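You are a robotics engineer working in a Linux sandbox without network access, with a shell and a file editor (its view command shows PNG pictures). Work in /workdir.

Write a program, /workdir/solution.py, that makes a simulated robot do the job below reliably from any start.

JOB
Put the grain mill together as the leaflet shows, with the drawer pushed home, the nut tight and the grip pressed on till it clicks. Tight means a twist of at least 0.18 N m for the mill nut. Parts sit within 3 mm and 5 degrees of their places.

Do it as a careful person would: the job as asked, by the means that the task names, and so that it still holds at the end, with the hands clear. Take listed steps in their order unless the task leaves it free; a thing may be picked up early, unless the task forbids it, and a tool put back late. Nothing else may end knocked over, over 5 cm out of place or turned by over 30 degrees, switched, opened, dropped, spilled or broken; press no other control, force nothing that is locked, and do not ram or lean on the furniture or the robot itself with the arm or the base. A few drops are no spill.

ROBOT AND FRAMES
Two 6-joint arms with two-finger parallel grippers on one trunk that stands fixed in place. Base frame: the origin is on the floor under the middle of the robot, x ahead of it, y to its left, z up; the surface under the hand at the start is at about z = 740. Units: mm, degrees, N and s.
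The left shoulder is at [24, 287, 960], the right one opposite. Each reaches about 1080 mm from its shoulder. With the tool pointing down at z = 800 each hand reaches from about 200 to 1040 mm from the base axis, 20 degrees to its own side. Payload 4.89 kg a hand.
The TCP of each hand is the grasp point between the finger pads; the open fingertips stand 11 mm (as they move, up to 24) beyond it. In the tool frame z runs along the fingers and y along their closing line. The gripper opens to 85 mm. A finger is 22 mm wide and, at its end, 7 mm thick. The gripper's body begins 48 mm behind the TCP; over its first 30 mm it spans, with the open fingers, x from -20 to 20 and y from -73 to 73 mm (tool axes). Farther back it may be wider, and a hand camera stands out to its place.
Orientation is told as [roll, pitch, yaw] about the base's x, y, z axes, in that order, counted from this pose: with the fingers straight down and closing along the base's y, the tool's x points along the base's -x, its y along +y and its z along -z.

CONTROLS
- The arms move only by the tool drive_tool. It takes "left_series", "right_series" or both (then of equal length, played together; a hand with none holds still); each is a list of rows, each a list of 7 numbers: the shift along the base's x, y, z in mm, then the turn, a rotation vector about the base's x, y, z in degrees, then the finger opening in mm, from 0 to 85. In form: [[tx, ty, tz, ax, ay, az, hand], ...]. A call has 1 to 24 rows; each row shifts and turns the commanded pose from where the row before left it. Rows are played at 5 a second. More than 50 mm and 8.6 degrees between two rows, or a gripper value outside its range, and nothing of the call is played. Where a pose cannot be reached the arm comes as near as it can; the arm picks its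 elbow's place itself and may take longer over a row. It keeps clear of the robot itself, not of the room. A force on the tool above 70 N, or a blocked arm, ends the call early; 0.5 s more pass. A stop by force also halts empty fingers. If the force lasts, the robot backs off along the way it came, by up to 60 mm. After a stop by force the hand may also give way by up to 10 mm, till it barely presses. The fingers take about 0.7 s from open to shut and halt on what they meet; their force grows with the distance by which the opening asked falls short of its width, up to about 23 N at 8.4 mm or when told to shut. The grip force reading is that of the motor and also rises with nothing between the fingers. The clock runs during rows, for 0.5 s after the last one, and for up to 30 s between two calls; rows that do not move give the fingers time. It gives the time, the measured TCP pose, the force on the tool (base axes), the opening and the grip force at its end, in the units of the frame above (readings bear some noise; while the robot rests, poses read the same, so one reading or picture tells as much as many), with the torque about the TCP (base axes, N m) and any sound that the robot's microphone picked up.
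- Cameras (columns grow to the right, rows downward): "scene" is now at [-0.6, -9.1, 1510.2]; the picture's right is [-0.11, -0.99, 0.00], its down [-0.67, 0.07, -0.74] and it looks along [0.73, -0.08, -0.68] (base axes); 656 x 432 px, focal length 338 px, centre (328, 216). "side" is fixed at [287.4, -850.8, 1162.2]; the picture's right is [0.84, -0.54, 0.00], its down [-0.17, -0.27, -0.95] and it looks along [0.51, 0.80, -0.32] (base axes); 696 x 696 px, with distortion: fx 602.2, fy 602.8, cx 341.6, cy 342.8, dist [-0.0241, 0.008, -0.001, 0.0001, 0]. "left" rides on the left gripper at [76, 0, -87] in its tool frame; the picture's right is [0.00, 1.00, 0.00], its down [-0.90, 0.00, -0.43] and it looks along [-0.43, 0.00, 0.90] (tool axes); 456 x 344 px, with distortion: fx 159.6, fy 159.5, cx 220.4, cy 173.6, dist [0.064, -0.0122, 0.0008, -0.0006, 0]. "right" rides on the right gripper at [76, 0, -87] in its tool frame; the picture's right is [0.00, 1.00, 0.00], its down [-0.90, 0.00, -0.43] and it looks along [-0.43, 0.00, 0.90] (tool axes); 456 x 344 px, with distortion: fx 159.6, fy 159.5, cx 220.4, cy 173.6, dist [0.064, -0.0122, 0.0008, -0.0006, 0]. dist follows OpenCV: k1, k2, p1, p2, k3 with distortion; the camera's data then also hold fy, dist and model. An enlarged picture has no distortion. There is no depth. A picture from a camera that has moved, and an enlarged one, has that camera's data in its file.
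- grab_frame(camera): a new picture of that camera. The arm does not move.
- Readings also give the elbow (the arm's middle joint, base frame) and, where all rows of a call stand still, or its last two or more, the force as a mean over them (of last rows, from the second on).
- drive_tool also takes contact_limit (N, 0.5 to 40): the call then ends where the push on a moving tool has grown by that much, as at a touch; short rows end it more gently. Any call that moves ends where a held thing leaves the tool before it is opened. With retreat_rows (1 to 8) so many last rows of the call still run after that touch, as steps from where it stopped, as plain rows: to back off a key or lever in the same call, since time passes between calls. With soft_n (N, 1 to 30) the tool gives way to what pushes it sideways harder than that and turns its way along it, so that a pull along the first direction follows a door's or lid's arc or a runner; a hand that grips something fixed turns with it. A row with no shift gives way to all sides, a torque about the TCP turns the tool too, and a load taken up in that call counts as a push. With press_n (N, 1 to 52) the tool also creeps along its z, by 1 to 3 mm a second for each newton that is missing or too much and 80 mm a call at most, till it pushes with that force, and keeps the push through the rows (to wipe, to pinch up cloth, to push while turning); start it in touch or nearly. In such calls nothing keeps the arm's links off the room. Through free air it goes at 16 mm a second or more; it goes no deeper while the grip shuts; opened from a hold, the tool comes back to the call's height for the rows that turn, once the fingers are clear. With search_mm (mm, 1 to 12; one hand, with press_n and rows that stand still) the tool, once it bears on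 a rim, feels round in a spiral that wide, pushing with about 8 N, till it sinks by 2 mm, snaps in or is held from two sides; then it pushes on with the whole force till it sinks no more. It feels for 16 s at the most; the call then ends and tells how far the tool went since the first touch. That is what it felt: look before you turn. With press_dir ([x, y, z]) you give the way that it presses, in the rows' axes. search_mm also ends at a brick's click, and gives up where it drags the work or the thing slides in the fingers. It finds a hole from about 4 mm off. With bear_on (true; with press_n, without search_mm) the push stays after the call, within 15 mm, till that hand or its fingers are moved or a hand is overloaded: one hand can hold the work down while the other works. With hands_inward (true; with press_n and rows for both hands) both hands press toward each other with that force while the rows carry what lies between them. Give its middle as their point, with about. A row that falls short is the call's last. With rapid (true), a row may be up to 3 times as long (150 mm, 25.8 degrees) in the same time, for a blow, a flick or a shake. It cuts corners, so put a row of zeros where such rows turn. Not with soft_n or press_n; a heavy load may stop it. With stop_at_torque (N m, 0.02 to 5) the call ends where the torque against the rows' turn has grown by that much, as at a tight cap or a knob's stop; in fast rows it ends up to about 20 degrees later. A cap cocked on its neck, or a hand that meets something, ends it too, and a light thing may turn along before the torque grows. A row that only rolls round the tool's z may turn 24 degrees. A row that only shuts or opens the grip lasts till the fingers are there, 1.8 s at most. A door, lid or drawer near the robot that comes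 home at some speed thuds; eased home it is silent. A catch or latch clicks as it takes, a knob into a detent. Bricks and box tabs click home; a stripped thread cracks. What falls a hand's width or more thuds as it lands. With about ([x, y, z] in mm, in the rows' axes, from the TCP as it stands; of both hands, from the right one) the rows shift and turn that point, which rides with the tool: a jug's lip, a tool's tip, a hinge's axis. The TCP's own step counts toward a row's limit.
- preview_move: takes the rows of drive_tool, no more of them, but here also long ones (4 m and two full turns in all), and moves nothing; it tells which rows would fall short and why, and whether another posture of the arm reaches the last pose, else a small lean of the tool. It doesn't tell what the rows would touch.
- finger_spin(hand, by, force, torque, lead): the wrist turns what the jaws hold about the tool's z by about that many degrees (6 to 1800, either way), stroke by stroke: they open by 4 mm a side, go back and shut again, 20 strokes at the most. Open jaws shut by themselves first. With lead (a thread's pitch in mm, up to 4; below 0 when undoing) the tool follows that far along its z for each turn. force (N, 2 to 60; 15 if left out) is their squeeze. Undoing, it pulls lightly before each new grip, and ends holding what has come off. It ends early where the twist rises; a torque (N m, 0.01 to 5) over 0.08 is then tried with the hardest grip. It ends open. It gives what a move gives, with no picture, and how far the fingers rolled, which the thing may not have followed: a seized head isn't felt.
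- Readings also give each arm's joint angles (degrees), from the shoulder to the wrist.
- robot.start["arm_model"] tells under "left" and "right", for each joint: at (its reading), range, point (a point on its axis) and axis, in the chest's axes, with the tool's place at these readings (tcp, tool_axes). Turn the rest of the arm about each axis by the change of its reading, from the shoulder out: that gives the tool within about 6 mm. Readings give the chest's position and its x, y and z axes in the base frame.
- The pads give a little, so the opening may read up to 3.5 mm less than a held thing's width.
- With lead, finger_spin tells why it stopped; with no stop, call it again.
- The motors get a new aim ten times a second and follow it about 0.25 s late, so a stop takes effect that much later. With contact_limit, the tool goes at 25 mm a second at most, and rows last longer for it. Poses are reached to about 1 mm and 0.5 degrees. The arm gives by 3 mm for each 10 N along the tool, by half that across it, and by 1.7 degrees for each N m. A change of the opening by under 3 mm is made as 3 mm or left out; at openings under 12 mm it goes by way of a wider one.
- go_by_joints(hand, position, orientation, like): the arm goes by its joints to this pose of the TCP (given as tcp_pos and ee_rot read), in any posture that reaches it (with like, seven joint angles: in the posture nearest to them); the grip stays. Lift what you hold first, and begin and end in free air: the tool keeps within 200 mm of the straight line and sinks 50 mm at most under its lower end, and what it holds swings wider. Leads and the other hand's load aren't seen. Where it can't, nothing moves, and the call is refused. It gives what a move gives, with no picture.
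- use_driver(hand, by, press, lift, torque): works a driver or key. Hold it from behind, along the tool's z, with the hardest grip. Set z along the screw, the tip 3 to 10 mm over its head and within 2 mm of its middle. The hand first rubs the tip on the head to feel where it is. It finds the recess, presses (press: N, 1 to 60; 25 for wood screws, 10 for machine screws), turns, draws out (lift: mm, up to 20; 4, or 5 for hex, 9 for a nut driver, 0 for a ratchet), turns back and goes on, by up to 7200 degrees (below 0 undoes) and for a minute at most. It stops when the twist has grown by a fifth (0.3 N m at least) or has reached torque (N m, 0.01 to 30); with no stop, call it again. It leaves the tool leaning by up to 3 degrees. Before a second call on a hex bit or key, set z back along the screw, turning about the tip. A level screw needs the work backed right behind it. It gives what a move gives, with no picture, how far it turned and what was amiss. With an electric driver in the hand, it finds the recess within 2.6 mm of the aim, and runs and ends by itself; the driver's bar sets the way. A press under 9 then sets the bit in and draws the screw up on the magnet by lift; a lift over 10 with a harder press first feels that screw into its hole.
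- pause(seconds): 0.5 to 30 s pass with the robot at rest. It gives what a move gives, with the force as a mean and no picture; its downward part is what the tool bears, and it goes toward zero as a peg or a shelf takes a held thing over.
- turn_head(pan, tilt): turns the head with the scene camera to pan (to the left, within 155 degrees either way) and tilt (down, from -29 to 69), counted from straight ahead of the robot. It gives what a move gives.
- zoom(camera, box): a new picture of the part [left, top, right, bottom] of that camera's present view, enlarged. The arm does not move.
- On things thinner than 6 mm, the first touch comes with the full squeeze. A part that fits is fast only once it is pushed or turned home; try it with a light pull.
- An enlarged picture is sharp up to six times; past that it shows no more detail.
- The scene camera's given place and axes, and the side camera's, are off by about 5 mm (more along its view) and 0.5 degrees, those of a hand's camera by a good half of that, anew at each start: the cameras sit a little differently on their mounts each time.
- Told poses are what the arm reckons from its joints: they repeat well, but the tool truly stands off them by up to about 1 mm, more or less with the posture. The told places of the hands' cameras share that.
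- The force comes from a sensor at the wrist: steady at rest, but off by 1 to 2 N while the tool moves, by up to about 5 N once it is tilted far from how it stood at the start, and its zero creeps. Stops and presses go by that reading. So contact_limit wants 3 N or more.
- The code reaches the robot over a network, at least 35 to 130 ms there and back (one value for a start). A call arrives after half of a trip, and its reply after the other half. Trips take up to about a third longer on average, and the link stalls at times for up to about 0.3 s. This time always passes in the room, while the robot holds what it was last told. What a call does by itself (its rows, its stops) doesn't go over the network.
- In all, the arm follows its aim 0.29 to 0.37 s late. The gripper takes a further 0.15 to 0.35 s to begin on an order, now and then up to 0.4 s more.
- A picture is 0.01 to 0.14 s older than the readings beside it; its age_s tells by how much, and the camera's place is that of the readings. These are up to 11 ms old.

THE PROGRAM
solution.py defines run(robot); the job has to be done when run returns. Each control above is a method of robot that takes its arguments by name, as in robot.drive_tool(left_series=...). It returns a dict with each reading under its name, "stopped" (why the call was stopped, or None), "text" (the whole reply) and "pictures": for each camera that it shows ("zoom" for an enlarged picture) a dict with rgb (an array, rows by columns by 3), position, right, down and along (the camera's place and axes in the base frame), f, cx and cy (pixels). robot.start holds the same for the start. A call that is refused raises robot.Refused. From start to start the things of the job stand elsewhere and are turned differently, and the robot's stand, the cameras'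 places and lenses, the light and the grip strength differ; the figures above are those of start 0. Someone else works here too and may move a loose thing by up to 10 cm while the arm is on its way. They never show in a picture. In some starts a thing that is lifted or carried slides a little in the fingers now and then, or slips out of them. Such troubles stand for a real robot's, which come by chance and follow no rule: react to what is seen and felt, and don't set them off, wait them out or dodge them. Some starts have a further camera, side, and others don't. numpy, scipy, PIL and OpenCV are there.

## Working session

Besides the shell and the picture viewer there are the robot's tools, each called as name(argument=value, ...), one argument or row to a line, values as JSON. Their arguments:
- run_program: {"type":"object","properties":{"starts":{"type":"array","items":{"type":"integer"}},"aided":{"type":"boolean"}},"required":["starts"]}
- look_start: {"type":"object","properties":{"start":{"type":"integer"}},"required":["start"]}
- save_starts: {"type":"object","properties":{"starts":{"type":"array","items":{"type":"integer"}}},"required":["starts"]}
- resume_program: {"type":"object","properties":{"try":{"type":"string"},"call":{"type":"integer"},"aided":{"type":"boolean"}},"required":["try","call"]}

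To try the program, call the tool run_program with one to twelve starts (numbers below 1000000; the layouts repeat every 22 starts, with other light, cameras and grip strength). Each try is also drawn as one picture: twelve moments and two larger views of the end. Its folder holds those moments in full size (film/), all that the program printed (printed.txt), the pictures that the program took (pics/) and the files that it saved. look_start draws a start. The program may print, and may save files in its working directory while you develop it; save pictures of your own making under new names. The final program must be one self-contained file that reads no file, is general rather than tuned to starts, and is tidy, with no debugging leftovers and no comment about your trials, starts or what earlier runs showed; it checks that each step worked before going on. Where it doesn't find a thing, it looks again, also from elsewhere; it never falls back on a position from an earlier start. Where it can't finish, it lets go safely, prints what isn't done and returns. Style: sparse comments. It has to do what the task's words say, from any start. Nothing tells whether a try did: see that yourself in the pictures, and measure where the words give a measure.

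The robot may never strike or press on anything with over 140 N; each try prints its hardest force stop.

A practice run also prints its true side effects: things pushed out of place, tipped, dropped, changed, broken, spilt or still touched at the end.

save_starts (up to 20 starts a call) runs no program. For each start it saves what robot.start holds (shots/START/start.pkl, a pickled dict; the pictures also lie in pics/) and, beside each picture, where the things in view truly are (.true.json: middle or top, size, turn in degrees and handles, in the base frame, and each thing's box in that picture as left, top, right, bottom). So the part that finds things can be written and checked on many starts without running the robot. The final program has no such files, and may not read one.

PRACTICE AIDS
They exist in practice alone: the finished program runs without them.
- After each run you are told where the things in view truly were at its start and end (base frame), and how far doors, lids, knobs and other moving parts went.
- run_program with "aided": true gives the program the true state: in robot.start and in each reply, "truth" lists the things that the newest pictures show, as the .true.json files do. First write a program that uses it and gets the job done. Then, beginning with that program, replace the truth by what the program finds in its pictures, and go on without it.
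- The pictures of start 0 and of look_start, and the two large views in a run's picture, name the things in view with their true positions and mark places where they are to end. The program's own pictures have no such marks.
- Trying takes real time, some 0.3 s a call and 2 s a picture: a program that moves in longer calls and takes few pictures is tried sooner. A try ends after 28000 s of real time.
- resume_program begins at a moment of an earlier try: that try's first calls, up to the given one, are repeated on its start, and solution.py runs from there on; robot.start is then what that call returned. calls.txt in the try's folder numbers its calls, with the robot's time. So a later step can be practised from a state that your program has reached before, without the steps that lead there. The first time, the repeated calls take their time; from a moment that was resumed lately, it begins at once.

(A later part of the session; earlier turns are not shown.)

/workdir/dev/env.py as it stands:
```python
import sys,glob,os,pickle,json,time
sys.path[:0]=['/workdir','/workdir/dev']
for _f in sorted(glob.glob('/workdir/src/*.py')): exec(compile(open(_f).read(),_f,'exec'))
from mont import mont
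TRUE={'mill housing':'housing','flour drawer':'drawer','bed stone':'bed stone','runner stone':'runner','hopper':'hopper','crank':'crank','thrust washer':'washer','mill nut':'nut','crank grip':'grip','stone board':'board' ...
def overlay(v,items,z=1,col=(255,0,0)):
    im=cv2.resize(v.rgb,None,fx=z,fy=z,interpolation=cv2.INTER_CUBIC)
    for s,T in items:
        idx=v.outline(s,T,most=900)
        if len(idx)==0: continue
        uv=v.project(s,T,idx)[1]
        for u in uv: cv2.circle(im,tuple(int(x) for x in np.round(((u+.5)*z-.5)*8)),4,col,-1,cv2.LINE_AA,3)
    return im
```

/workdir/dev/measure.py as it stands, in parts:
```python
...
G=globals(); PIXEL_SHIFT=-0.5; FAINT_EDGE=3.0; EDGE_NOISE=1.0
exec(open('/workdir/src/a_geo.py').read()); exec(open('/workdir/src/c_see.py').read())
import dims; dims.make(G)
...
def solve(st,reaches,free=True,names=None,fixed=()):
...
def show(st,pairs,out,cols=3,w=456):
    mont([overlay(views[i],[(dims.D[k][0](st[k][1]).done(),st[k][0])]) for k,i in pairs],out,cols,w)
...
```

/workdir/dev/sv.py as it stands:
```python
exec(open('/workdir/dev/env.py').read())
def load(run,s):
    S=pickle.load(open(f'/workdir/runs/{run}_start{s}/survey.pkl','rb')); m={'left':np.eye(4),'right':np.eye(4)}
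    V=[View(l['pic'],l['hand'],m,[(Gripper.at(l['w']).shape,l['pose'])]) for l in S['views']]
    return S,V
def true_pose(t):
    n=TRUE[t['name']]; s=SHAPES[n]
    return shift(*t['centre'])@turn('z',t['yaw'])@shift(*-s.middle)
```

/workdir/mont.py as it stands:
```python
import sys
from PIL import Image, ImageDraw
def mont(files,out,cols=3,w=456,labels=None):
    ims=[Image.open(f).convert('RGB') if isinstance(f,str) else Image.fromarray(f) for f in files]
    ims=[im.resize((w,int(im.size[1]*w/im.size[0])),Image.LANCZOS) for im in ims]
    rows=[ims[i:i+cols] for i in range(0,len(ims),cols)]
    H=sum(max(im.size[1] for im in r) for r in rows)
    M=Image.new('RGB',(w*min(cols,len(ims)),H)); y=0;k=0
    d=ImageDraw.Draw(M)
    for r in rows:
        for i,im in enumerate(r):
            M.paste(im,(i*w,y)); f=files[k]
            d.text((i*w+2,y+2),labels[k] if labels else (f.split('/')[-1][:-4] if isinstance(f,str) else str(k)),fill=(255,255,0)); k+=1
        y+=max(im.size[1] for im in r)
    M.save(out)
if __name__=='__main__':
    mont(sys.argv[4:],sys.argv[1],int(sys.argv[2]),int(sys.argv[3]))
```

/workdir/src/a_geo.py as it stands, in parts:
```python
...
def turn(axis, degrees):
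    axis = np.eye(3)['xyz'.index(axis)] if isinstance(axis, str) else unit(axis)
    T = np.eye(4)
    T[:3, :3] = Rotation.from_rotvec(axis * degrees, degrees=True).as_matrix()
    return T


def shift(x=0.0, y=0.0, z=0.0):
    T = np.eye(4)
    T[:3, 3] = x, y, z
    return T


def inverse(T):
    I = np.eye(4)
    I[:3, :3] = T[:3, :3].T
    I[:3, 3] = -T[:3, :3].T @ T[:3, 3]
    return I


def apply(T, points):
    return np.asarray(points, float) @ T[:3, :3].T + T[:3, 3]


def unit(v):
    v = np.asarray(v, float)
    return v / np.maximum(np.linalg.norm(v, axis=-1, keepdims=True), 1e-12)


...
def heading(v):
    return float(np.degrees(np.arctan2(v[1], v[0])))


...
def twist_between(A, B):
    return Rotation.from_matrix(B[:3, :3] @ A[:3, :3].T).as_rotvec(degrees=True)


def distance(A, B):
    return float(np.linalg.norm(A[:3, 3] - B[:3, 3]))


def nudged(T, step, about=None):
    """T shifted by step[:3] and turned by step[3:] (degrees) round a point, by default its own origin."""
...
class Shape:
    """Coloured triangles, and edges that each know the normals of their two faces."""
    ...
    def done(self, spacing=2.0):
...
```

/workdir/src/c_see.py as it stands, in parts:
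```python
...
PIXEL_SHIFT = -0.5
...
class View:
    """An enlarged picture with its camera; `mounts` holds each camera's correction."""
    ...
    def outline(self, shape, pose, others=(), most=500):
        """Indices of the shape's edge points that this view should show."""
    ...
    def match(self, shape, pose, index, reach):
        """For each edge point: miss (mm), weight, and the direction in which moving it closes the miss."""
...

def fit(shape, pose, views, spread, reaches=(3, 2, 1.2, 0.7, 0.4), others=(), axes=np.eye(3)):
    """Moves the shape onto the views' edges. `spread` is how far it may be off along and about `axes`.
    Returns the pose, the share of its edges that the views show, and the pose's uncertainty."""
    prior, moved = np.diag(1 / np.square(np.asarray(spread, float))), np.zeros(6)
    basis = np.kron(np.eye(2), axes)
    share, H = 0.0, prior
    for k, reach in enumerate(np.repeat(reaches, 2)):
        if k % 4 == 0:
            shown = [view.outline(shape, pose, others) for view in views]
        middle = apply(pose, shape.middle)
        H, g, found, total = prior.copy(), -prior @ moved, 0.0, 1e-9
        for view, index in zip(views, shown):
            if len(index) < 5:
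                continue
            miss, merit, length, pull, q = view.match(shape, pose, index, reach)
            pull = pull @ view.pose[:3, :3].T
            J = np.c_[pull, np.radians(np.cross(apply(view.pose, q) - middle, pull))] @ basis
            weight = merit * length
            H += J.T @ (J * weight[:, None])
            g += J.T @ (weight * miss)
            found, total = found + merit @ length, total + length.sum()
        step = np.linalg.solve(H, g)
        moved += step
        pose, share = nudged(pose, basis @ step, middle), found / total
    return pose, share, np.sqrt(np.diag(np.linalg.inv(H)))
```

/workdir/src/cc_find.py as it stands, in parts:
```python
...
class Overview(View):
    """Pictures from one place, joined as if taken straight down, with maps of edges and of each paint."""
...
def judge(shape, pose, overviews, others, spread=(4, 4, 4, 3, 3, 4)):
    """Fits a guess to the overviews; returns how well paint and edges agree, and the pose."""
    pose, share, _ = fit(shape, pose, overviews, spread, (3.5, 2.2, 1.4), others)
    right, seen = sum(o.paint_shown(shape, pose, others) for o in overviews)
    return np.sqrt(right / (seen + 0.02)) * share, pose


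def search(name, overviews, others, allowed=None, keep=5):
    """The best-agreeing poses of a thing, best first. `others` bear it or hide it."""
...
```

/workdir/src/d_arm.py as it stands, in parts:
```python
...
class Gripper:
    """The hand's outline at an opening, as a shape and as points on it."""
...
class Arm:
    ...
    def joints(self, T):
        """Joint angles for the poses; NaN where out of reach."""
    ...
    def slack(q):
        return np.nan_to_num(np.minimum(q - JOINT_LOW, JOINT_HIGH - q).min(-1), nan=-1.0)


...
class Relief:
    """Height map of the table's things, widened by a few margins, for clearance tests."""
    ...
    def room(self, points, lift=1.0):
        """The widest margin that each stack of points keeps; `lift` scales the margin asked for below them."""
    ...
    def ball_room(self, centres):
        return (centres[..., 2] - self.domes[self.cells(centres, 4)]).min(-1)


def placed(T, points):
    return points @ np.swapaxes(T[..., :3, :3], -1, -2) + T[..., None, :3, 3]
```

```bash
cd /workdir; python3 - <<'E'
p='src/c_see.py'; s=open(p).read()
i=s.index("def fit(")
s=s[:i]+'''def fit(shape, pose, views, spread, reaches=(3, 2, 1.2, 0.7, 0.4), others=(), axes=np.eye(3), mount_spread=None):
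    """Moves the shape onto the views' edges. `spread` is how far it may be off along and about `axes`; with
    `mount_spread` the camera's mount is corrected too. Returns the pose and the share of its edges that show."""
    prior = np.diag(1 / np.square(np.r_[spread, [1e-4] * 6 if mount_spread is None else mount_spread]))
    basis, moved, share = np.kron(np.eye(2), axes), np.zeros(12), 0.0
    for k, reach in enumerate(np.repeat(reaches, 2)):
        if k % 4 == 0:
            shown = [view.outline(shape, pose, others) for view in views]
        middle = apply(pose, shape.middle)
        H, g, found, total = prior.copy(), -prior @ moved, 0.0, 1e-9
        for view, index in zip(views, shown):
            if len(index) < 5:
                continue
            miss, merit, length, pull, q = view.match(shape, pose, index, reach)
            push = pull @ view.pose[:3, :3].T
            J = np.c_[np.c_[push, np.radians(np.cross(apply(view.pose, q) - middle, push))] @ basis,
                      -pull, -np.radians(np.cross(q, pull))]
            H += J.T @ (J * (merit * length)[:, None])
            g += J.T @ (merit * length * miss)
            found, total = found + merit @ length, total + length.sum()
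        step = np.linalg.solve(H, g)
        moved += step
        pose, share = nudged(pose, basis @ step[:6], middle), found / total
        if mount_spread is not None:
            views[0].mounts[views[0].camera] = views[0].mounts[views[0].camera] @ nudged(np.eye(4), step[6:])
    return pose, share
'''
open(p,'w').write(s)
p='src/cc_find.py'; s=open(p).read()
s=s.replace("pose, share, _ = fit(","pose, share = fit(")
open(p,'w').write(s)
E
cat > src/e_hand.py <<'E'
# ---------------------------------------------------------------- moving and looking

class Setback(Exception):
    """A step did not go as meant; it may be tried again."""


class Hand:
    def __init__(self, cell, side):
        self.cell, self.side = cell, side
        self.arm = Arm(cell.robot.start, side)
        self.opening = min(85.0, float(self.read('grip_width')))
        self.outward = -self.arm.sign
        self.home = shift(420, 540 * self.outward, 1090) @ DOWN
        self.holds, self.hold = None, None

    def read(self, name):
        return np.array(self.cell.reading[f'{self.side}_{name}'], float)

    @property
    def pose(self):
        T = shift(*self.read('tcp_pos'))
        T[:3, :3] = Rotation.from_euler('xyz', self.read('ee_rot'), degrees=True).as_matrix()
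        return T @ DOWN

    @property
    def width(self):
        return float(self.read('grip_width'))

    @property
    def other(self):
        return next(hand for hand in self.cell.hands if hand is not self)

    def rows(self, steps, **options):
        """Plays steps of six numbers; returns why they were cut short, or None."""
        series = [[*map(float, step), float(self.opening)] for step in steps]
        for i in range(0, len(series), 24):
            stopped = self.cell.call('drive_tool', **{f'{self.side}_series': series[i:i + 24]}, **options)['stopped']
            if stopped:
                return stopped
        return None

    def follow(self, poses, pace=45.0, **options):
        """Goes through the poses in straight pieces of at most `pace` mm a row."""
        steps, here = [], self.pose
        for T in poses:
            step = np.r_[T[:3, 3] - here[:3, 3], twist_between(here, T)]
            count = int(max(np.linalg.norm(step[:3]) / pace, np.linalg.norm(step[3:]) / min(8.3, pace / 3.5))) + 1
            steps, here = steps + [step / count] * count, T
        return self.rows(steps, **options)

    def slide(self, offset, pace=10.0, **options):
        count = int(np.linalg.norm(offset) / pace) + 1
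        return self.rows([np.r_[offset, 0, 0, 0] / count] * count, **options)

    def set_fingers(self, opening):
        self.opening = float(np.clip(opening, 0, 85))
        self.rows([np.zeros(6)])

    def reaches(self, poses, relief, slack=0.0):
        """Which poses the arm can take with its links clear of the table's things, the trunk and the other arm."""
        q = self.arm.joints(poses)
        balls = np.nan_to_num(self.arm.balls(q))
        parked = self.other.arm.balls(self.other.arm.joints(self.other.home))
        apart = np.linalg.norm(balls[..., 7::2, None, :] - parked[7::2], axis=-1).min((-1, -2)) > 2 * BALL + 40
        trunk = (np.hypot(balls[..., 7:, 0], balls[..., 7:, 1]) > 300).all(-1)
        return (self.arm.slack(q) > slack) & (relief.ball_room(balls) > 8) & apart & trunk

    def sweep(self, start, end, pace):
        """Poses along the straight way in joint space, one row apart."""
        start, end = self.arm.joints(start), self.arm.joints(end)
        T = self.arm.pose(np.linspace(start, end, 25))
        moved = np.linalg.norm(np.diff(T[:, :3, 3], axis=0), axis=1)
        turned = np.array([np.linalg.norm(twist_between(a, b)) for a, b in zip(T, T[1:])])
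        effort = np.r_[0, np.cumsum(np.maximum(moved / pace, turned / min(8.3, pace / 3.5)) + 1e-6)] * 1.04
        share = np.interp(np.linspace(0, effort[-1], int(effort[-1]) + 2), effort, np.linspace(0, 1, 25))
        return self.arm.pose(start + share[1:, None] * (end - start))

    def route(self, goal, relief, pace):
        """A clear way to the goal: out of the clutter, across, and in again."""
        points = Gripper.at(self.width).points
        if self.holds:
            points = np.vstack([points, apply(self.hold, SHAPES[self.holds].cloud)])

        def clear(poses, margin):
            return self.reaches(poses, relief, -3).all() and relief.room(placed(poses, points)).min() >= margin

        def exits(T):
            inward = unit((self.arm.shoulder - T[:3, 3]) * [1, 1, 0])
            least = min(relief.room(apply(T, points)), 5)
            for rise, slant in [(0, 0), *itertools.product((25, 50, 90, 140, 200, 270), (0, 0.4, 1.0))]:
                way = np.array([shift(*(UP + slant * inward) * h) @ T for h in np.linspace(0, rise, rise // 20 + 1)])
                if clear(way[-1:], 10) and (rise == 0 or clear(way[1:], least)):
                    yield rise * (1 + slant), way[-1]

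        pairs = sorted(itertools.product(exits(self.pose), exits(goal)), key=lambda pair: pair[0][0] + pair[1][0])
        for margin, via in itertools.product((20, 10), ([], [self.home])):
            for (_, first), (_, last) in pairs[:60]:
                stops = [first, *via, last]
                way = np.concatenate([self.sweep(a, b, pace) for a, b in zip(stops, stops[1:])])
                if clear(way, 10) and (len(way) < 4 or clear(way[1:-2], margin)):
                    return [first, first, *way, last, goal]
        raise Setback('no clear way for the arm')

    def travel(self, goal):
        if distance(self.other.pose, self.other.home) > 20 and goal is not self.home:
            self.other.travel(self.other.home)
        pace = 30.0 if self.holds else 45.0
        stopped = self.follow(self.route(goal, self.cell.relief(), pace), pace)
        if stopped or distance(self.pose, goal) > 8:
            raise Setback(f'the arm did not get through: {stopped}')

    def view(self, box):
        reply = self.cell.robot.zoom(camera=self.side, box=[float(b) for b in box])
        return View(reply['pictures']['zoom'], self.side, self.cell.mounts, [(Gripper.at(self.width).shape, self.pose)])

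    def view_of(self, points, border=12.0):
        """A list with an enlarged picture of the points; empty if they are out of sight."""
        lens = self.cell.robot.start['pictures'][self.side]
        size = np.array(lens['rgb'].shape[1::-1], float)
        q = apply(inverse(self.pose @ CAMERA @ self.cell.mounts[self.side]), points)
        q = q[q[:, 2] > 15]
        if not len(q):
            return []
        xy = q[:, :2] / q[:, 2:]
        r2 = np.minimum((xy ** 2).sum(1, keepdims=True), 3.0)
        k1, k2 = lens.get('dist', (0, 0))[:2]
        uv = [lens['cx'], lens['cy']] + lens['f'] * xy * (1 + k1 * r2 + k2 * r2 ** 2)
        low, high = np.clip(uv.min(0), 0, size), np.clip(uv.max(0), 0, size)
        if (high - low).min() <= 0:
            return []
        half = size * np.clip((((high - low) / 2 + border * lens['f'] / np.median(q[:, 2])) / size).max(), 1 / 12, 0.5)
        middle = np.clip((low + high) / 2, half, size - half)
        return [self.view([*np.maximum(middle - half, 0), *np.minimum(middle + half, size)])]

    def tiles(self):
        height, width = self.cell.robot.start['pictures'][self.side]['rgb'].shape[:2]
        return [self.view([x * width, y * height, (x + 0.35) * width, (y + 0.35) * height])
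                for y in (0.02, 0.32) for x in (0.16, 0.46)]
E
cat > src/f_cell.py <<'E'
# ---------------------------------------------------------------- what stands where

PARTS = ('drawer', 'bed stone', 'runner', 'hopper', 'crank', 'washer', 'nut', 'grip')
UNKNOWN = Shape().box(0, 900, -800, 800, 0, SHAFT_TOP + 5, 'dark').box(180, 900, -800, 800, 0, 270, 'dark').done(200)
MOUNT_SPREAD = (3, 3, 4, 0.3, 0.3, 0.3)


def shape_of(name):
    return SHAPES[name.split(':')[0]]


class Cell:
    """The robot, and where each thing is believed to be."""

    def __init__(self, robot):
        self.robot, self.reading = robot, robot.start
        self.mounts = {'left': np.eye(4), 'right': np.eye(4)}
        self.hands = [Hand(self, side) for side in self.mounts]
        self.poses, self.fitted, self.unexplored = {}, [], shift(500, 0, TABLE)

    def call(self, name, **arguments):
        self.reading = getattr(self.robot, name)(**arguments)
        return self.reading

    def things(self, *but):
        return [(shape_of(name), T) for name, T in self.poses.items() if name not in but]

    def relief(self, *but):
        return Relief(self.things(*but) + ([] if self.unexplored is None else [(UNKNOWN, self.unexplored)]))

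    def stances(self, hand, round_):
        """Places to look over the table from; each round has others."""
        x, y, spin = [(0, 0, 0), (50, -130, -20), (-60, 150, 20)][round_ % 3]
        side = hand.outward
        return [shift(590 + x, (240 + y) * side, 1080) @ turn('z', spin * side) @ DOWN,
                shift(830 + min(x, 0), (260 + y) * side, 1070) @ turn('z', spin * side) @ turn('y', -12) @ DOWN]

    def scan(self, round_):
        shots = []
        for hand in self.hands:
            for stance in self.stances(hand, round_):
                hand.travel(stance)
                shots.append(hand.tiles())
        return shots

    def calibrate(self, hand):
        """Corrects the hand camera's mount from looks at the housing with the wrist turned many ways."""
        shape, relief = SHAPES['housing'], self.relief()
        target, sight = apply(self.poses['housing'], (0, 0, 70)), turn('y', -18)[:3, 2]
        stances = []
        for spin, lean, side in itertools.product(range(0, 360, 20), range(-40, 41, 20), (-25, 0, 25)):
            T = turn('z', spin) @ turn('x', side) @ turn('y', lean) @ DOWN
            ray, eye = T[:3, :3] @ sight, apply(T, CAMERA[:3, 3])
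            if ray[2] < -0.68:
                stances.append(shift(*target + ray * (1015 + eye[2] - target[2]) / ray[2] - eye) @ T)
        stances = np.array(stances)
        stances = stances[hand.reaches(stances, relief, 8) & (relief.room(placed(stances, Gripper.at(85).points)) >= 20)]
        turns = np.einsum('aij,bij->ab', stances[:, :3, :3], stances[:, :3, :3])
        chosen = [int(turns.sum(1).argmin())]
        while len(chosen) < 5:
            chosen.append(int(turns[:, chosen].max(1).argmin()))
        views = []
        for T in sorted(stances[chosen], key=lambda T: hand.arm.joints(T)[5]):
            hand.travel(T)
            views += hand.view_of(apply(self.poses['housing'], shape.cloud))
        self.mounts[hand.side] = np.eye(4)
        pose, share = fit(shape, self.poses['housing'], views, (5, 5, 0.3, 0.02, 0.02, 2), (5, 4, 3, 2, 1.2, 0.8, 0.5, 0.5),
                          self.things('housing'), mount_spread=MOUNT_SPREAD)
        return pose, share, views
E
cat > dev/harness.py <<'E'
exec(open('/workdir/dev/env.py').read())
def dump_view(v):
    return dict(pic=dict(rgb=v.rgb,f=v.f,cx=v.centre[0]-PIXEL_SHIFT,cy=v.centre[1]-PIXEL_SHIFT,position=v.told[:3,3],right=v.told[:3,0],down=v.told[:3,1],along=v.told[:3,2]),hand=v.camera,pose=v.blockers[0][1],w=[k for k,g in Gripper.made.items() if g.shape is v.blockers[0][0]][0])
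TRUTH={}
_call=Cell.call
def call(self,name,**k):
    r=_call(self,name,**k)
    for t in r.get('truth',[]): TRUTH[t['name']]=t
    return r
Cell.call=call
E
cat > solution.py <<'E'
exec(open('/workdir/dev/harness.py').read())
def run(robot):
    c=Cell(robot); shots=c.scan(0)
    O=[Overview(s) for s in shots]
    sc,T=search('housing',O,[])[0]; T[2,3]=TABLE; T=shift(*T[:3,3])@turn('z',heading(T[:3,0])); c.poses['housing']=T; c.unexplored=shift(T[0,3]-120,0,TABLE)
    cal={}
    for h in c.hands[::-1]:
        P,share,V=c.calibrate(h); M=c.mounts[h.side]
        cal[h.side]=[dump_view(v) for v in V+[h.view([456*.2,344*.4,456*.8,344*.9])]]
        print(h.side,round(sc,2),P[:3,3].round(1),round(heading(P[:3,0]),1),round(share,2),M[:3,3].round(1),twist_between(np.eye(4),M).round(2))
    r=robot.grab_frame(camera='scene')
    for t in r['truth']+robot.start['truth']: TRUTH[t['name']]=t
    print(TRUTH['mill housing']['centre'],TRUTH['mill housing']['yaw'],r['time_s'] if 'time_s' in r else c.reading['time_s'])
    pickle.dump(dict(views=[dump_view(v) for s in shots for v in s],truth=TRUTH,cal=cal,mounts=c.mounts,housing=T),open('survey.pkl','wb'))
E
```

```text
(no output)
```

run_program(
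  starts=[0,4],
  aided=true,
)

```text
start 0: the program ran to its end; ended at 82 s after 48 calls; force stops 0; side effects: none; picture: runs/007_start0/film.png
truly, at the start (base frame, mm): mill housing middle [833.0, -61.0, 841.0], turned -92.0 degrees; bed stone middle [682.0, 168.0, 758.0], turned 96.0 degrees; runner stone middle [703.0, 250.0, 790.0], turned -82.0 degrees; hopper middle [836.0, 285.0, 795.0], turned 40.0 degrees; crank middle [890.0, -283.0, 771.0], turned -90.0 degrees; thrust washer middle [805.0, -380.0, 758.0], turned -90.0 degrees; flour drawer middle [727.0, -252.0, 774.0], turned 91.0 degrees; crank grip middle [962.0, -406.0, 753.0], turned -11.0 degrees; mill nut middle [665.0, -374.0, 749.0], turned 105.0 degrees; stone board middle [786.0, 201.0, 744.0], turned -82.0 degrees
truly, at the end (base frame, mm): mill housing middle [833.0, -61.0, 841.0], turned -92.0 degrees; bed stone middle [682.0, 168.0, 758.0], turned 96.0 degrees; runner stone middle [703.0, 250.0, 790.0], turned -82.0 degrees; hopper middle [836.0, 285.0, 795.0], turned 40.0 degrees; crank middle [890.0, -283.0, 771.0], turned -90.0 degrees; thrust washer middle [805.0, -380.0, 758.0], turned -90.0 degrees; flour drawer middle [727.0, -252.0, 774.0], turned 91.0 degrees; crank grip middle [962.0, -406.0, 753.0], turned -11.0 degrees; mill nut middle [665.0, -374.0, 749.0], turned 105.0 degrees; stone board middle [786.0, 201.0, 744.0], turned -82.0 degrees; mill leaflet middle [1071.0, -84.0, 873.0], turned -95.0 degrees
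truly, parts that move: light switch rocker turns from -7 (shut) to 7 (open) degrees: -7 at the start, -7 to -7 on the way, -7 at the end
right 0.54 [831.5 -60.4 740. ] -91.5 0.77 [ 0.1 -1.9 -0.5] [-0.24 -0.43 -0.35]
left 0.54 [833.2 -61.7 739.6] -91.6 0.76 [-1.5  0.6 -0.2] [-0.17  0.19 -0.02]
[833.0, -61.0, 841.0] -92.0 81.1

start 4: the program ran to its end; ended at 84 s after 48 calls; force stops 0; side effects: none; picture: runs/007_start4/film.png
truly, at the start (base frame, mm): mill housing middle [864.0, -2.0, 841.0], turned -89.0 degrees; bed stone middle [717.0, 183.0, 758.0], turned 161.0 degrees; runner stone middle [768.0, 313.0, 790.0], turned -96.0 degrees; hopper middle [912.0, 223.0, 795.0], turned -11.0 degrees; crank middle [940.0, -233.0, 771.0], turned -90.0 degrees; thrust washer middle [855.0, -330.0, 758.0], turned -90.0 degrees; flour drawer middle [825.0, -207.0, 774.0], turned -128.0 degrees; crank grip middle [978.0, -365.0, 761.0], turned -76.0 degrees; mill nut middle [737.0, -334.0, 756.0], turned 15.0 degrees; crank board middle [855.0, -260.0, 748.0], turned -90.0 degrees
truly, at the end (base frame, mm): mill housing middle [864.0, -2.0, 841.0], turned -89.0 degrees; bed stone middle [717.0, 183.0, 758.0], turned 161.0 degrees; runner stone middle [768.0, 313.0, 790.0], turned -96.0 degrees; hopper middle [912.0, 223.0, 795.0], turned -11.0 degrees; crank middle [940.0, -233.0, 771.0], turned -90.0 degrees; thrust washer middle [855.0, -330.0, 758.0], turned -90.0 degrees; flour drawer middle [825.0, -207.0, 774.0], turned -128.0 degrees; crank grip middle [978.0, -365.0, 761.0], turned -76.0 degrees; mill nut middle [737.0, -334.0, 756.0], turned 15.0 degrees; stone board middle [836.0, 246.0, 744.0], turned -96.0 degrees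; mill leaflet middle [1127.0, -53.0, 873.0], turned -90.0 degrees
right 0.42 [864.2  -3.6 739.4] 90.8 0.6 [-0.8  2.2 -8. ] [-0.15 -0.27  0.6 ]
left 0.42 [864.8  -2.3 741. ] 90.8 0.53 [ 0.4  0.7 -1.7] [-0.07  0.09  0.14]
[864.0, -2.0, 841.0] -89.0 83.1
```

```bash
cd /workdir; python3 - <<'E'
p='src/f_cell.py'; s=open(p).read()
i=s.index("        self.mounts[hand.side] = np.eye(4)\n")
s=s[:i]+'''        results = []
        for half_turn in (0, 180):
            self.mounts[hand.side] = np.eye(4)
            pose, share = fit(shape, self.poses['housing'] @ turn('z', half_turn), views, (5, 5, 0.1, 0.02, 0.02, 2),
                              (5, 4, 3, 2, 1.2, 0.8, 0.5, 0.5), mount_spread=MOUNT_SPREAD)
            results.append((share, pose, self.mounts[hand.side]))
        share, self.poses['housing'], self.mounts[hand.side] = max(results, key=lambda r: r[0])
        return self.poses['housing'], share, views, min(r[0] for r in results)
'''
open(p,'w').write(s)
p='solution.py'; s=open(p).read()
s=s.replace("P,share,V=","P,share,V,oth=").replace("round(share,2),","round(share,2),round(oth,2),")
open(p,'w').write(s)
E
```

```text
(no output)
```

run_program(
  starts=[0,1,2,3,4,5,6,7,8,9,10],
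  aided=true,
)

```text
start 0: the program did not end by itself; ended at 21 s after 22 calls; force stops 0; side effects: none; picture: runs/008_start0/film.png
truly, at the start (base frame, mm): mill housing middle [833.0, -61.0, 841.0], turned -92.0 degrees; bed stone middle [682.0, 168.0, 758.0], turned 96.0 degrees; runner stone middle [703.0, 250.0, 790.0], turned -82.0 degrees; hopper middle [836.0, 285.0, 795.0], turned 40.0 degrees; crank middle [890.0, -283.0, 771.0], turned -90.0 degrees; thrust washer middle [805.0, -380.0, 758.0], turned -90.0 degrees; flour drawer middle [727.0, -252.0, 774.0], turned 91.0 degrees; crank grip middle [962.0, -406.0, 753.0], turned -11.0 degrees; mill nut middle [665.0, -374.0, 749.0], turned 105.0 degrees; stone board middle [786.0, 201.0, 744.0], turned -82.0 degrees
truly, at the end (base frame, mm): mill housing middle [833.0, -61.0, 841.0], turned -92.0 degrees; bed stone middle [682.0, 168.0, 758.0], turned 96.0 degrees; runner stone middle [703.0, 250.0, 790.0], turned -82.0 degrees; hopper middle [836.0, 285.0, 795.0], turned 40.0 degrees; crank middle [890.0, -283.0, 771.0], turned -90.0 degrees; thrust washer middle [805.0, -380.0, 758.0], turned -90.0 degrees; flour drawer middle [727.0, -252.0, 774.0], turned 91.0 degrees; crank grip middle [962.0, -406.0, 753.0], turned -11.0 degrees; mill nut middle [665.0, -374.0, 749.0], turned 105.0 degrees; crank board middle [805.0, -310.0, 748.0], turned -90.0 degrees; mill leaflet middle [1071.0, -84.0, 873.0], turned -95.0 degrees
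truly, parts that move: light switch rocker turns from -7 (shut) to 7 (open) degrees: -7 at the start, -7 to -7 on the way, -7 at the end

start 1: the program ran to its end; ended at 88 s after 48 calls; force stops 0; side effects: none; picture: runs/008_start1/film.png
truly, at the start (base frame, mm): mill housing middle [825.0, 35.0, 841.0], turned -83.0 degrees; bed stone middle [666.0, 217.0, 758.0], turned -115.0 degrees; runner stone middle [713.0, 345.0, 790.0], turned -92.0 degrees; hopper middle [814.0, 225.0, 795.0], turned -6.0 degrees; crank middle [933.0, -292.0, 763.0], turned 167.0 degrees; thrust washer middle [817.0, -282.0, 758.0], turned -93.0 degrees; flour drawer middle [700.0, -171.0, 774.0], turned -1.0 degrees; crank grip middle [836.0, -129.0, 761.0], turned 30.0 degrees; mill nut middle [653.0, -272.0, 748.0], turned 2.0 degrees; stone board middle [786.0, 283.0, 744.0], turned -92.0 degrees; crank board middle [820.0, -212.0, 748.0], turned -93.0 degrees
truly, at the end (base frame, mm): mill housing middle [825.0, 35.0, 841.0], turned -83.0 degrees; bed stone middle [666.0, 217.0, 758.0], turned -115.0 degrees; runner stone middle [713.0, 345.0, 790.0], turned -92.0 degrees; hopper middle [814.0, 225.0, 795.0], turned -6.0 degrees; crank middle [933.0, -292.0, 763.0], turned 167.0 degrees; thrust washer middle [817.0, -282.0, 758.0], turned -93.0 degrees; flour drawer middle [700.0, -171.0, 774.0], turned -1.0 degrees; crank grip middle [836.0, -129.0, 761.0], turned 30.0 degrees; mill nut middle [653.0, -272.0, 748.0], turned 2.0 degrees; stone board middle [786.0, 283.0, 744.0], turned -92.0 degrees; mill leaflet middle [1077.0, 86.0, 873.0], turned -92.0 degrees
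right 0.58 [825.7  33.6 740.2] -83.4 0.71 0.56 [-2.8  0.2  4.1] [-0.16  0.2  -0.14]
left 0.58 [825.4  36.7 740.5] -83.3 0.72 0.56 [0.6 2.7 2.8] [-0.01  0.34 -0.04]
[825.0, 35.0, 841.0] -83.0 87.0

start 2: the program ran to its end; ended at 88 s after 49 calls; force stops 0; side effects: none; picture: runs/008_start2/film.png
truly, at the start (base frame, mm): mill housing middle [798.0, 135.0, 841.0], turned 87.0 degrees; bed stone middle [726.0, 350.0, 758.0], turned -155.0 degrees; runner stone middle [780.0, 430.0, 790.0], turned -90.0 degrees; hopper middle [919.0, 372.0, 795.0], turned -112.0 degrees; crank middle [922.0, -77.0, 771.0], turned -90.0 degrees; thrust washer middle [837.0, -174.0, 758.0], turned -90.0 degrees; flour drawer middle [770.0, -48.0, 774.0], turned 156.0 degrees; crank grip middle [976.0, -301.0, 753.0], turned -141.0 degrees; mill nut middle [719.0, -174.0, 756.0], turned -74.0 degrees; stone board middle [855.0, 370.0, 744.0], turned -90.0 degrees; crank board middle [837.0, -104.0, 748.0], turned -90.0 degrees
truly, at the end (base frame, mm): mill housing middle [798.0, 135.0, 841.0], turned 87.0 degrees; bed stone middle [726.0, 350.0, 758.0], turned -155.0 degrees; runner stone middle [780.0, 430.0, 790.0], turned -90.0 degrees; hopper middle [919.0, 372.0, 795.0], turned -112.0 degrees; crank middle [922.0, -77.0, 771.0], turned -90.0 degrees; thrust washer middle [837.0, -174.0, 758.0], turned -90.0 degrees; flour drawer middle [770.0, -48.0, 774.0], turned 156.0 degrees; crank grip middle [976.0, -301.0, 753.0], turned -141.0 degrees; mill nut middle [719.0, -174.0, 756.0], turned -74.0 degrees; stone board middle [855.0, 370.0, 744.0], turned -90.0 degrees; mill leaflet middle [1114.0, 98.0, 873.0], turned -87.0 degrees
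right 0.55 [796.6 134.4 739.6] 86.9 0.73 0.56 [ 0.6  0.7 -3.2] [0.22 0.01 0.47]
left 0.55 [799.2 135.6 739.5] 86.7 0.71 0.58 [ 0.3  2.7 -0.9] [ 0.06 -0.03  0.41]
[798.0, 135.0, 841.0] 87.0 86.9

start 3: the program ran to its end; ended at 72 s after 46 calls; force stops 0; side effects: none; picture: runs/008_start3/film.png
truly, at the start (base frame, mm): mill housing middle [885.0, -72.0, 841.0], turned 80.0 degrees; bed stone middle [794.0, 154.0, 758.0], turned 11.0 degrees; runner stone middle [826.0, 235.0, 790.0], turned -79.0 degrees; hopper middle [954.0, 250.0, 795.0], turned 31.0 degrees; crank middle [990.0, -283.0, 771.0], turned -90.0 degrees; thrust washer middle [905.0, -380.0, 758.0], turned -90.0 degrees; flour drawer middle [785.0, -251.0, 774.0], turned 84.0 degrees; crank grip middle [890.0, -205.0, 761.0], turned -178.0 degrees; mill nut middle [799.0, -385.0, 756.0], turned -36.0 degrees; crank board middle [905.0, -310.0, 748.0], turned -90.0 degrees
truly, at the end (base frame, mm): mill housing middle [885.0, -72.0, 841.0], turned 80.0 degrees; bed stone middle [794.0, 154.0, 758.0], turned 11.0 degrees; runner stone middle [826.0, 235.0, 790.0], turned -79.0 degrees; hopper middle [954.0, 250.0, 795.0], turned 31.0 degrees; crank middle [990.0, -283.0, 771.0], turned -90.0 degrees; thrust washer middle [905.0, -380.0, 758.0], turned -90.0 degrees; flour drawer middle [785.0, -251.0, 774.0], turned 84.0 degrees; crank grip middle [890.0, -205.0, 761.0], turned -178.0 degrees; mill nut middle [799.0, -385.0, 756.0], turned -36.0 degrees; stone board middle [911.0, 190.0, 744.0], turned -79.0 degrees; crank board middle [905.0, -310.0, 748.0], turned -90.0 degrees
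right 0.47 [885.3 -73.  739.9] 80.4 0.79 0.63 [-1.4  4.3 -2.7] [ 0.18  0.01 -0.21]
left 0.47 [885.4 -71.7 740. ] 80.2 0.77 0.6 [ 3.6 -2.3 -6.6] [ 0.21  0.1  -0.04]
[885.0, -72.0, 841.0] 80.0 71.0

start 4: the program ran to its end; ended at 89 s after 48 calls; force stops 0; side effects: none; picture: runs/008_start4/film.png
truly, at the start (base frame, mm): mill housing middle [864.0, -2.0, 841.0], turned -89.0 degrees; bed stone middle [717.0, 183.0, 758.0], turned 161.0 degrees; runner stone middle [768.0, 313.0, 790.0], turned -96.0 degrees; hopper middle [912.0, 223.0, 795.0], turned -11.0 degrees; crank middle [940.0, -233.0, 771.0], turned -90.0 degrees; thrust washer middle [855.0, -330.0, 758.0], turned -90.0 degrees; flour drawer middle [825.0, -207.0, 774.0], turned -128.0 degrees; crank grip middle [978.0, -365.0, 761.0], turned -76.0 degrees; mill nut middle [737.0, -334.0, 756.0], turned 15.0 degrees; crank board middle [855.0, -260.0, 748.0], turned -90.0 degrees
truly, at the end (base frame, mm): mill housing middle [864.0, -2.0, 841.0], turned -89.0 degrees; bed stone middle [717.0, 183.0, 758.0], turned 161.0 degrees; runner stone middle [768.0, 313.0, 790.0], turned -96.0 degrees; hopper middle [912.0, 223.0, 795.0], turned -11.0 degrees; crank middle [940.0, -233.0, 771.0], turned -90.0 degrees; thrust washer middle [855.0, -330.0, 758.0], turned -90.0 degrees; flour drawer middle [825.0, -207.0, 774.0], turned -128.0 degrees; crank grip middle [978.0, -365.0, 761.0], turned -76.0 degrees; mill nut middle [737.0, -334.0, 756.0], turned 15.0 degrees; stone board middle [836.0, 246.0, 744.0], turned -96.0 degrees; mill leaflet middle [1127.0, -53.0, 873.0], turned -90.0 degrees
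right 0.42 [863.8  -3.7 739.7] -88.8 0.72 0.59 [-1.1  1.6 -7.5] [-0.27 -0.2   0.32]
left 0.42 [864.8  -2.6 740.4] -88.9 0.67 0.53 [ 0.   0.1 -0.7] [-0.12  0.18 -0.04]
[864.0, -2.0, 841.0] -89.0 87.4

start 5: the program ran to its end; ended at 94 s after 48 calls; force stops 0; side effects: none; picture: runs/008_start5/film.png
truly, at the start (base frame, mm): mill housing middle [884.0, -20.0, 841.0], turned -90.0 degrees; bed stone middle [829.0, 125.0, 758.0], turned -148.0 degrees; runner stone middle [780.0, 287.0, 790.0], turned -90.0 degrees; hopper middle [939.0, 296.0, 795.0], turned 65.0 degrees; crank middle [944.0, -216.0, 771.0], turned -91.0 degrees; thrust washer middle [847.0, -324.0, 758.0], turned -95.0 degrees; flour drawer middle [746.0, -209.0, 774.0], turned 20.0 degrees; crank grip middle [914.0, -365.0, 761.0], turned -128.0 degrees; mill nut middle [772.0, -318.0, 756.0], turned -95.0 degrees; crank board middle [853.0, -255.0, 748.0], turned -95.0 degrees; stone board middle [855.0, 227.0, 744.0], turned -90.0 degrees
truly, at the end (base frame, mm): mill housing middle [884.0, -20.0, 841.0], turned -90.0 degrees; bed stone middle [829.0, 125.0, 758.0], turned -148.0 degrees; runner stone middle [780.0, 287.0, 790.0], turned -90.0 degrees; hopper middle [939.0, 296.0, 795.0], turned 65.0 degrees; crank middle [944.0, -216.0, 771.0], turned -91.0 degrees; thrust washer middle [847.0, -324.0, 758.0], turned -95.0 degrees; flour drawer middle [746.0, -209.0, 774.0], turned 20.0 degrees; crank grip middle [914.0, -365.0, 761.0], turned -128.0 degrees; mill nut middle [772.0, -318.0, 756.0], turned -95.0 degrees; stone board middle [855.0, 227.0, 744.0], turned -90.0 degrees; mill leaflet middle [1129.0, -12.0, 873.0], turned -89.0 degrees
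right 0.48 [885.5 -19.5 739.9] -90.1 0.77 0.57 [ 1.1 -1.3 -1.3] [-0.03  0.34  0.15]
left 0.48 [884.  -20.2 740.6] -90.3 0.74 0.59 [-1.3  0.4 -1.9] [-0.19  0.16  0.01]
[884.0, -20.0, 841.0] -90.0 93.5

start 6: the program did not end by itself; ended at 75 s after 43 calls; force stops 0; side effects: none; picture: runs/008_start6/film.png
truly, at the start (base frame, mm): mill housing middle [848.0, -37.0, 841.0], turned -88.0 degrees; bed stone middle [717.0, 117.0, 758.0], turned -9.0 degrees; runner stone middle [762.0, 282.0, 790.0], turned -88.0 degrees; hopper middle [899.0, 241.0, 795.0], turned 93.0 degrees; crank middle [929.0, -228.0, 771.0], turned 95.0 degrees; thrust washer middle [855.0, -330.0, 758.0], turned -90.0 degrees; flour drawer middle [803.0, -215.0, 774.0], turned -90.0 degrees; crank grip middle [926.0, -450.0, 753.0], turned 17.0 degrees; mill nut middle [741.0, -305.0, 756.0], turned 102.0 degrees; crank board middle [855.0, -260.0, 748.0], turned -90.0 degrees; stone board middle [839.0, 225.0, 744.0], turned -88.0 degrees
truly, at the end (base frame, mm): mill housing middle [848.0, -37.0, 841.0], turned -88.0 degrees; bed stone middle [717.0, 117.0, 758.0], turned -9.0 degrees; runner stone middle [762.0, 282.0, 790.0], turned -88.0 degrees; hopper middle [899.0, 241.0, 795.0], turned 93.0 degrees; crank middle [929.0, -228.0, 771.0], turned 95.0 degrees; thrust washer middle [855.0, -330.0, 758.0], turned -90.0 degrees; flour drawer middle [803.0, -215.0, 774.0], turned -90.0 degrees; crank grip middle [926.0, -450.0, 753.0], turned 17.0 degrees; mill nut middle [741.0, -305.0, 756.0], turned 102.0 degrees; crank board middle [855.0, -260.0, 748.0], turned -90.0 degrees; stone board middle [839.0, 225.0, 744.0], turned -88.0 degrees
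right 0.45 [847.6 -34.  739.6] -88.4 0.69 0.56 [-0.4  0.5 -2.2] [ 0.02 -0.2  -0.11]

start 7: the program ran to its end; ended at 93 s after 48 calls; force stops 0; side effects: none; picture: runs/008_start7/film.png
truly, at the start (base frame, mm): mill housing middle [795.0, 75.0, 841.0], turned -93.0 degrees; bed stone middle [793.0, 221.0, 758.0], turned -106.0 degrees; runner stone middle [726.0, 383.0, 790.0], turned -90.0 degrees; hopper middle [864.0, 353.0, 795.0], turned -49.0 degrees; crank middle [890.0, -133.0, 771.0], turned -90.0 degrees; thrust washer middle [805.0, -230.0, 758.0], turned -90.0 degrees; flour drawer middle [722.0, -117.0, 774.0], turned 11.0 degrees; crank grip middle [816.0, -64.0, 761.0], turned 130.0 degrees; mill nut middle [654.0, -233.0, 748.0], turned -35.0 degrees; crank board middle [805.0, -160.0, 748.0], turned -90.0 degrees; stone board middle [800.0, 323.0, 744.0], turned -90.0 degrees
truly, at the end (base frame, mm): mill housing middle [795.0, 75.0, 841.0], turned -93.0 degrees; bed stone middle [793.0, 221.0, 758.0], turned -106.0 degrees; runner stone middle [726.0, 383.0, 790.0], turned -90.0 degrees; hopper middle [864.0, 353.0, 795.0], turned -49.0 degrees; crank middle [890.0, -133.0, 771.0], turned -90.0 degrees; thrust washer middle [805.0, -230.0, 758.0], turned -90.0 degrees; flour drawer middle [722.0, -117.0, 774.0], turned 11.0 degrees; crank grip middle [816.0, -64.0, 761.0], turned 130.0 degrees; mill nut middle [654.0, -233.0, 748.0], turned -35.0 degrees; stone board middle [800.0, 323.0, 744.0], turned -90.0 degrees; mill leaflet middle [1061.0, 166.0, 873.0], turned -88.0 degrees
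right 0.56 [793.2  74.8 740. ] -92.4 0.75 0.61 [-1.2 -0.   3.3] [-0.09  0.1  -0.08]
left 0.56 [795.1  74.  740.4] -92.5 0.77 0.64 [-2.   1.3 -2.8] [-0.1  -0.05 -0.37]
[795.0, 75.0, 841.0] -93.0 91.8

start 8: the program ran to its end; ended at 77 s after 48 calls; force stops 0; side effects: none; picture: runs/008_start8/film.png
truly, at the start (base frame, mm): mill housing middle [861.0, -8.0, 841.0], turned -94.0 degrees; bed stone middle [776.0, 218.0, 758.0], turned -99.0 degrees; runner stone middle [761.0, 303.0, 790.0], turned -78.0 degrees; hopper middle [941.0, 277.0, 795.0], turned -102.0 degrees; crank middle [923.0, -241.0, 771.0], turned 102.0 degrees; thrust washer middle [855.0, -330.0, 758.0], turned -90.0 degrees; flour drawer middle [725.0, -219.0, 774.0], turned -165.0 degrees; crank grip middle [882.0, -450.0, 753.0], turned 69.0 degrees; mill nut middle [826.0, -281.0, 756.0], turned 71.0 degrees; crank board middle [855.0, -260.0, 748.0], turned -90.0 degrees; stone board middle [847.0, 260.0, 744.0], turned -78.0 degrees
truly, at the end (base frame, mm): mill housing middle [861.0, -8.0, 841.0], turned -94.0 degrees; bed stone middle [776.0, 218.0, 758.0], turned -99.0 degrees; runner stone middle [761.0, 303.0, 790.0], turned -78.0 degrees; hopper middle [941.0, 277.0, 795.0], turned -102.0 degrees; crank middle [923.0, -241.0, 771.0], turned 102.0 degrees; thrust washer middle [855.0, -330.0, 758.0], turned -90.0 degrees; flour drawer middle [725.0, -219.0, 774.0], turned -165.0 degrees; crank grip middle [882.0, -450.0, 753.0], turned 69.0 degrees; mill nut middle [826.0, -281.0, 756.0], turned 71.0 degrees; stone board middle [847.0, 260.0, 744.0], turned -78.0 degrees; mill leaflet middle [1119.0, -19.0, 873.0], turned -91.0 degrees
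right 0.43 [860.7  -5.8 740. ] -94.1 0.73 0.57 [-1.6 -0.2 -3.7] [ 0.1  -0.06 -0.29]
left 0.43 [860.2  -8.  740.1] -94.1 0.74 0.58 [-1.3 -0.8 -2. ] [-0.02  0.4  -0.18]
[861.0, -8.0, 841.0] -94.0 75.5

start 9: the program ran to its end; ended at 83 s after 46 calls; force stops 0; side effects: none; picture: runs/008_start9/film.png
truly, at the start (base frame, mm): mill housing middle [770.0, -21.0, 841.0], turned -78.0 degrees; bed stone middle [825.0, 134.0, 758.0], turned 161.0 degrees; runner stone middle [649.0, 295.0, 790.0], turned -94.0 degrees; hopper middle [821.0, 283.0, 795.0], turned -87.0 degrees; crank middle [840.0, -233.0, 771.0], turned -90.0 degrees; thrust washer middle [755.0, -330.0, 758.0], turned -90.0 degrees; flour drawer middle [682.0, -222.0, 774.0], turned -45.0 degrees; crank grip middle [930.0, -408.0, 753.0], turned 159.0 degrees; mill nut middle [680.0, -330.0, 756.0], turned -90.0 degrees; crank board middle [755.0, -260.0, 748.0], turned -90.0 degrees; stone board middle [720.0, 230.0, 744.0], turned -94.0 degrees
truly, at the end (base frame, mm): mill housing middle [770.0, -21.0, 841.0], turned -78.0 degrees; bed stone middle [825.0, 134.0, 758.0], turned 161.0 degrees; runner stone middle [649.0, 295.0, 790.0], turned -94.0 degrees; hopper middle [821.0, 283.0, 795.0], turned -87.0 degrees; crank middle [840.0, -233.0, 771.0], turned -90.0 degrees; thrust washer middle [755.0, -330.0, 758.0], turned -90.0 degrees; flour drawer middle [682.0, -222.0, 774.0], turned -45.0 degrees; crank grip middle [930.0, -408.0, 753.0], turned 159.0 degrees; mill nut middle [680.0, -330.0, 756.0], turned -90.0 degrees; mill leaflet middle [1022.0, 11.0, 873.0], turned -90.0 degrees; stone board middle [720.0, 230.0, 744.0], turned -94.0 degrees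; crank board middle [755.0, -260.0, 748.0], turned -90.0 degrees
truly, parts that move: light switch rocker turns from -7 (shut) to 7 (open) degrees: -7 at the start, -7 to -7 on the way, -7 at the end
right 0.46 [768.8 -20.2 740.1] -78.3 0.76 0.58 [2.7 1.8 0.9] [0.01 0.11 0.58]
left 0.46 [770.8 -21.7 740. ] -78.5 0.79 0.64 [-0.7  0.8 -1.3] [-0.05  0.49  0.02]
[770.0, -21.0, 841.0] -78.0 81.3

start 10: the program ran to its end; ended at 85 s after 48 calls; force stops 0; side effects: none; picture: runs/008_start10/film.png
truly, at the start (base frame, mm): mill housing middle [790.0, 22.0, 841.0], turned 95.0 degrees; bed stone middle [747.0, 252.0, 758.0], turned -177.0 degrees; runner stone middle [738.0, 330.0, 790.0], turned -83.0 degrees; hopper middle [895.0, 279.0, 795.0], turned 99.0 degrees; crank middle [955.0, -188.0, 770.0], turned 118.0 degrees; thrust washer middle [855.0, -280.0, 758.0], turned -90.0 degrees; flour drawer middle [803.0, -165.0, 774.0], turned -90.0 degrees; crank grip middle [951.0, -315.0, 761.0], turned -20.0 degrees; mill nut middle [776.0, -268.0, 756.0], turned 12.0 degrees; stone board middle [819.0, 280.0, 744.0], turned -83.0 degrees; crank board middle [855.0, -210.0, 748.0], turned -90.0 degrees
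truly, at the end (base frame, mm): mill housing middle [790.0, 22.0, 841.0], turned 95.0 degrees; bed stone middle [747.0, 252.0, 758.0], turned -177.0 degrees; runner stone middle [738.0, 330.0, 790.0], turned -83.0 degrees; hopper middle [895.0, 279.0, 795.0], turned 99.0 degrees; crank middle [955.0, -188.0, 770.0], turned 118.0 degrees; thrust washer middle [855.0, -280.0, 758.0], turned -90.0 degrees; flour drawer middle [803.0, -165.0, 774.0], turned -90.0 degrees; crank grip middle [951.0, -315.0, 761.0], turned -20.0 degrees; mill nut middle [776.0, -268.0, 756.0], turned 12.0 degrees; stone board middle [819.0, 280.0, 744.0], turned -83.0 degrees
right 0.39 [790.5  20.7 739.6] 94.6 0.75 0.59 [-3.6 -0.7 -3.1] [-0.09 -0.32  0.  ]
left 0.39 [790.4  23.2 739.9] 95.1 0.7 0.56 [-2.8  2.2  4.6] [ 0.12  0.31 -0.9 ]
[790.0, 22.0, 841.0] 95.0 82.9
```

```bash
cd /workdir; cat runs/008_start0/printed.txt; ls runs/008_start0; tail -3 runs/008_start6/calls.txt; cat /sys/fs/cgroup/memory.max /sys/fs/cgroup/memory.peak /sys/fs/cgroup/memory.events 2>/dev/null; free -m; du -sh runs; df -h /workdir | tail -1; cat > dev/t_mem.py <<'E'
import resource
m=lambda s: print(s,resource.getrusage(resource.RUSAGE_SELF).ru_maxrss//1024,'MB')
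import numpy,cv2,scipy.spatial.transform; m('imports')
exec(open('/workdir/dev/sv.py').read()); m('env')
S,V=load('008',1); m('load'); O=[Overview(V[i:i+4]) for i in range(0,16,4)]; m('overviews'); print([o.rgb.shape for o in O])
search('housing',O,[]); m('housing'); search('board',O,[]); m('board')
E
python3 dev/t_mem.py
```

```text
calls.txt
film
film.png
pics
printed.txt
solution.py
41 70.8 s zoom
42 75.2 s drive_tool
43 75.3 s zoom
               total        used        free      shared  buff/cache   available
Mem:            3984         351        3480          13         372        3633
Swap:              0           0           0
535M	runs
/dev/vda        252G  1.9G   80G   3% /
imports 77 MB
env 91 MB
load 136 MB
overviews 437 MB
[(1029, 582, 3), (1121, 614, 3), (1026, 580, 3), (1121, 616, 3)]
housing 437 MB
board 437 MB
```

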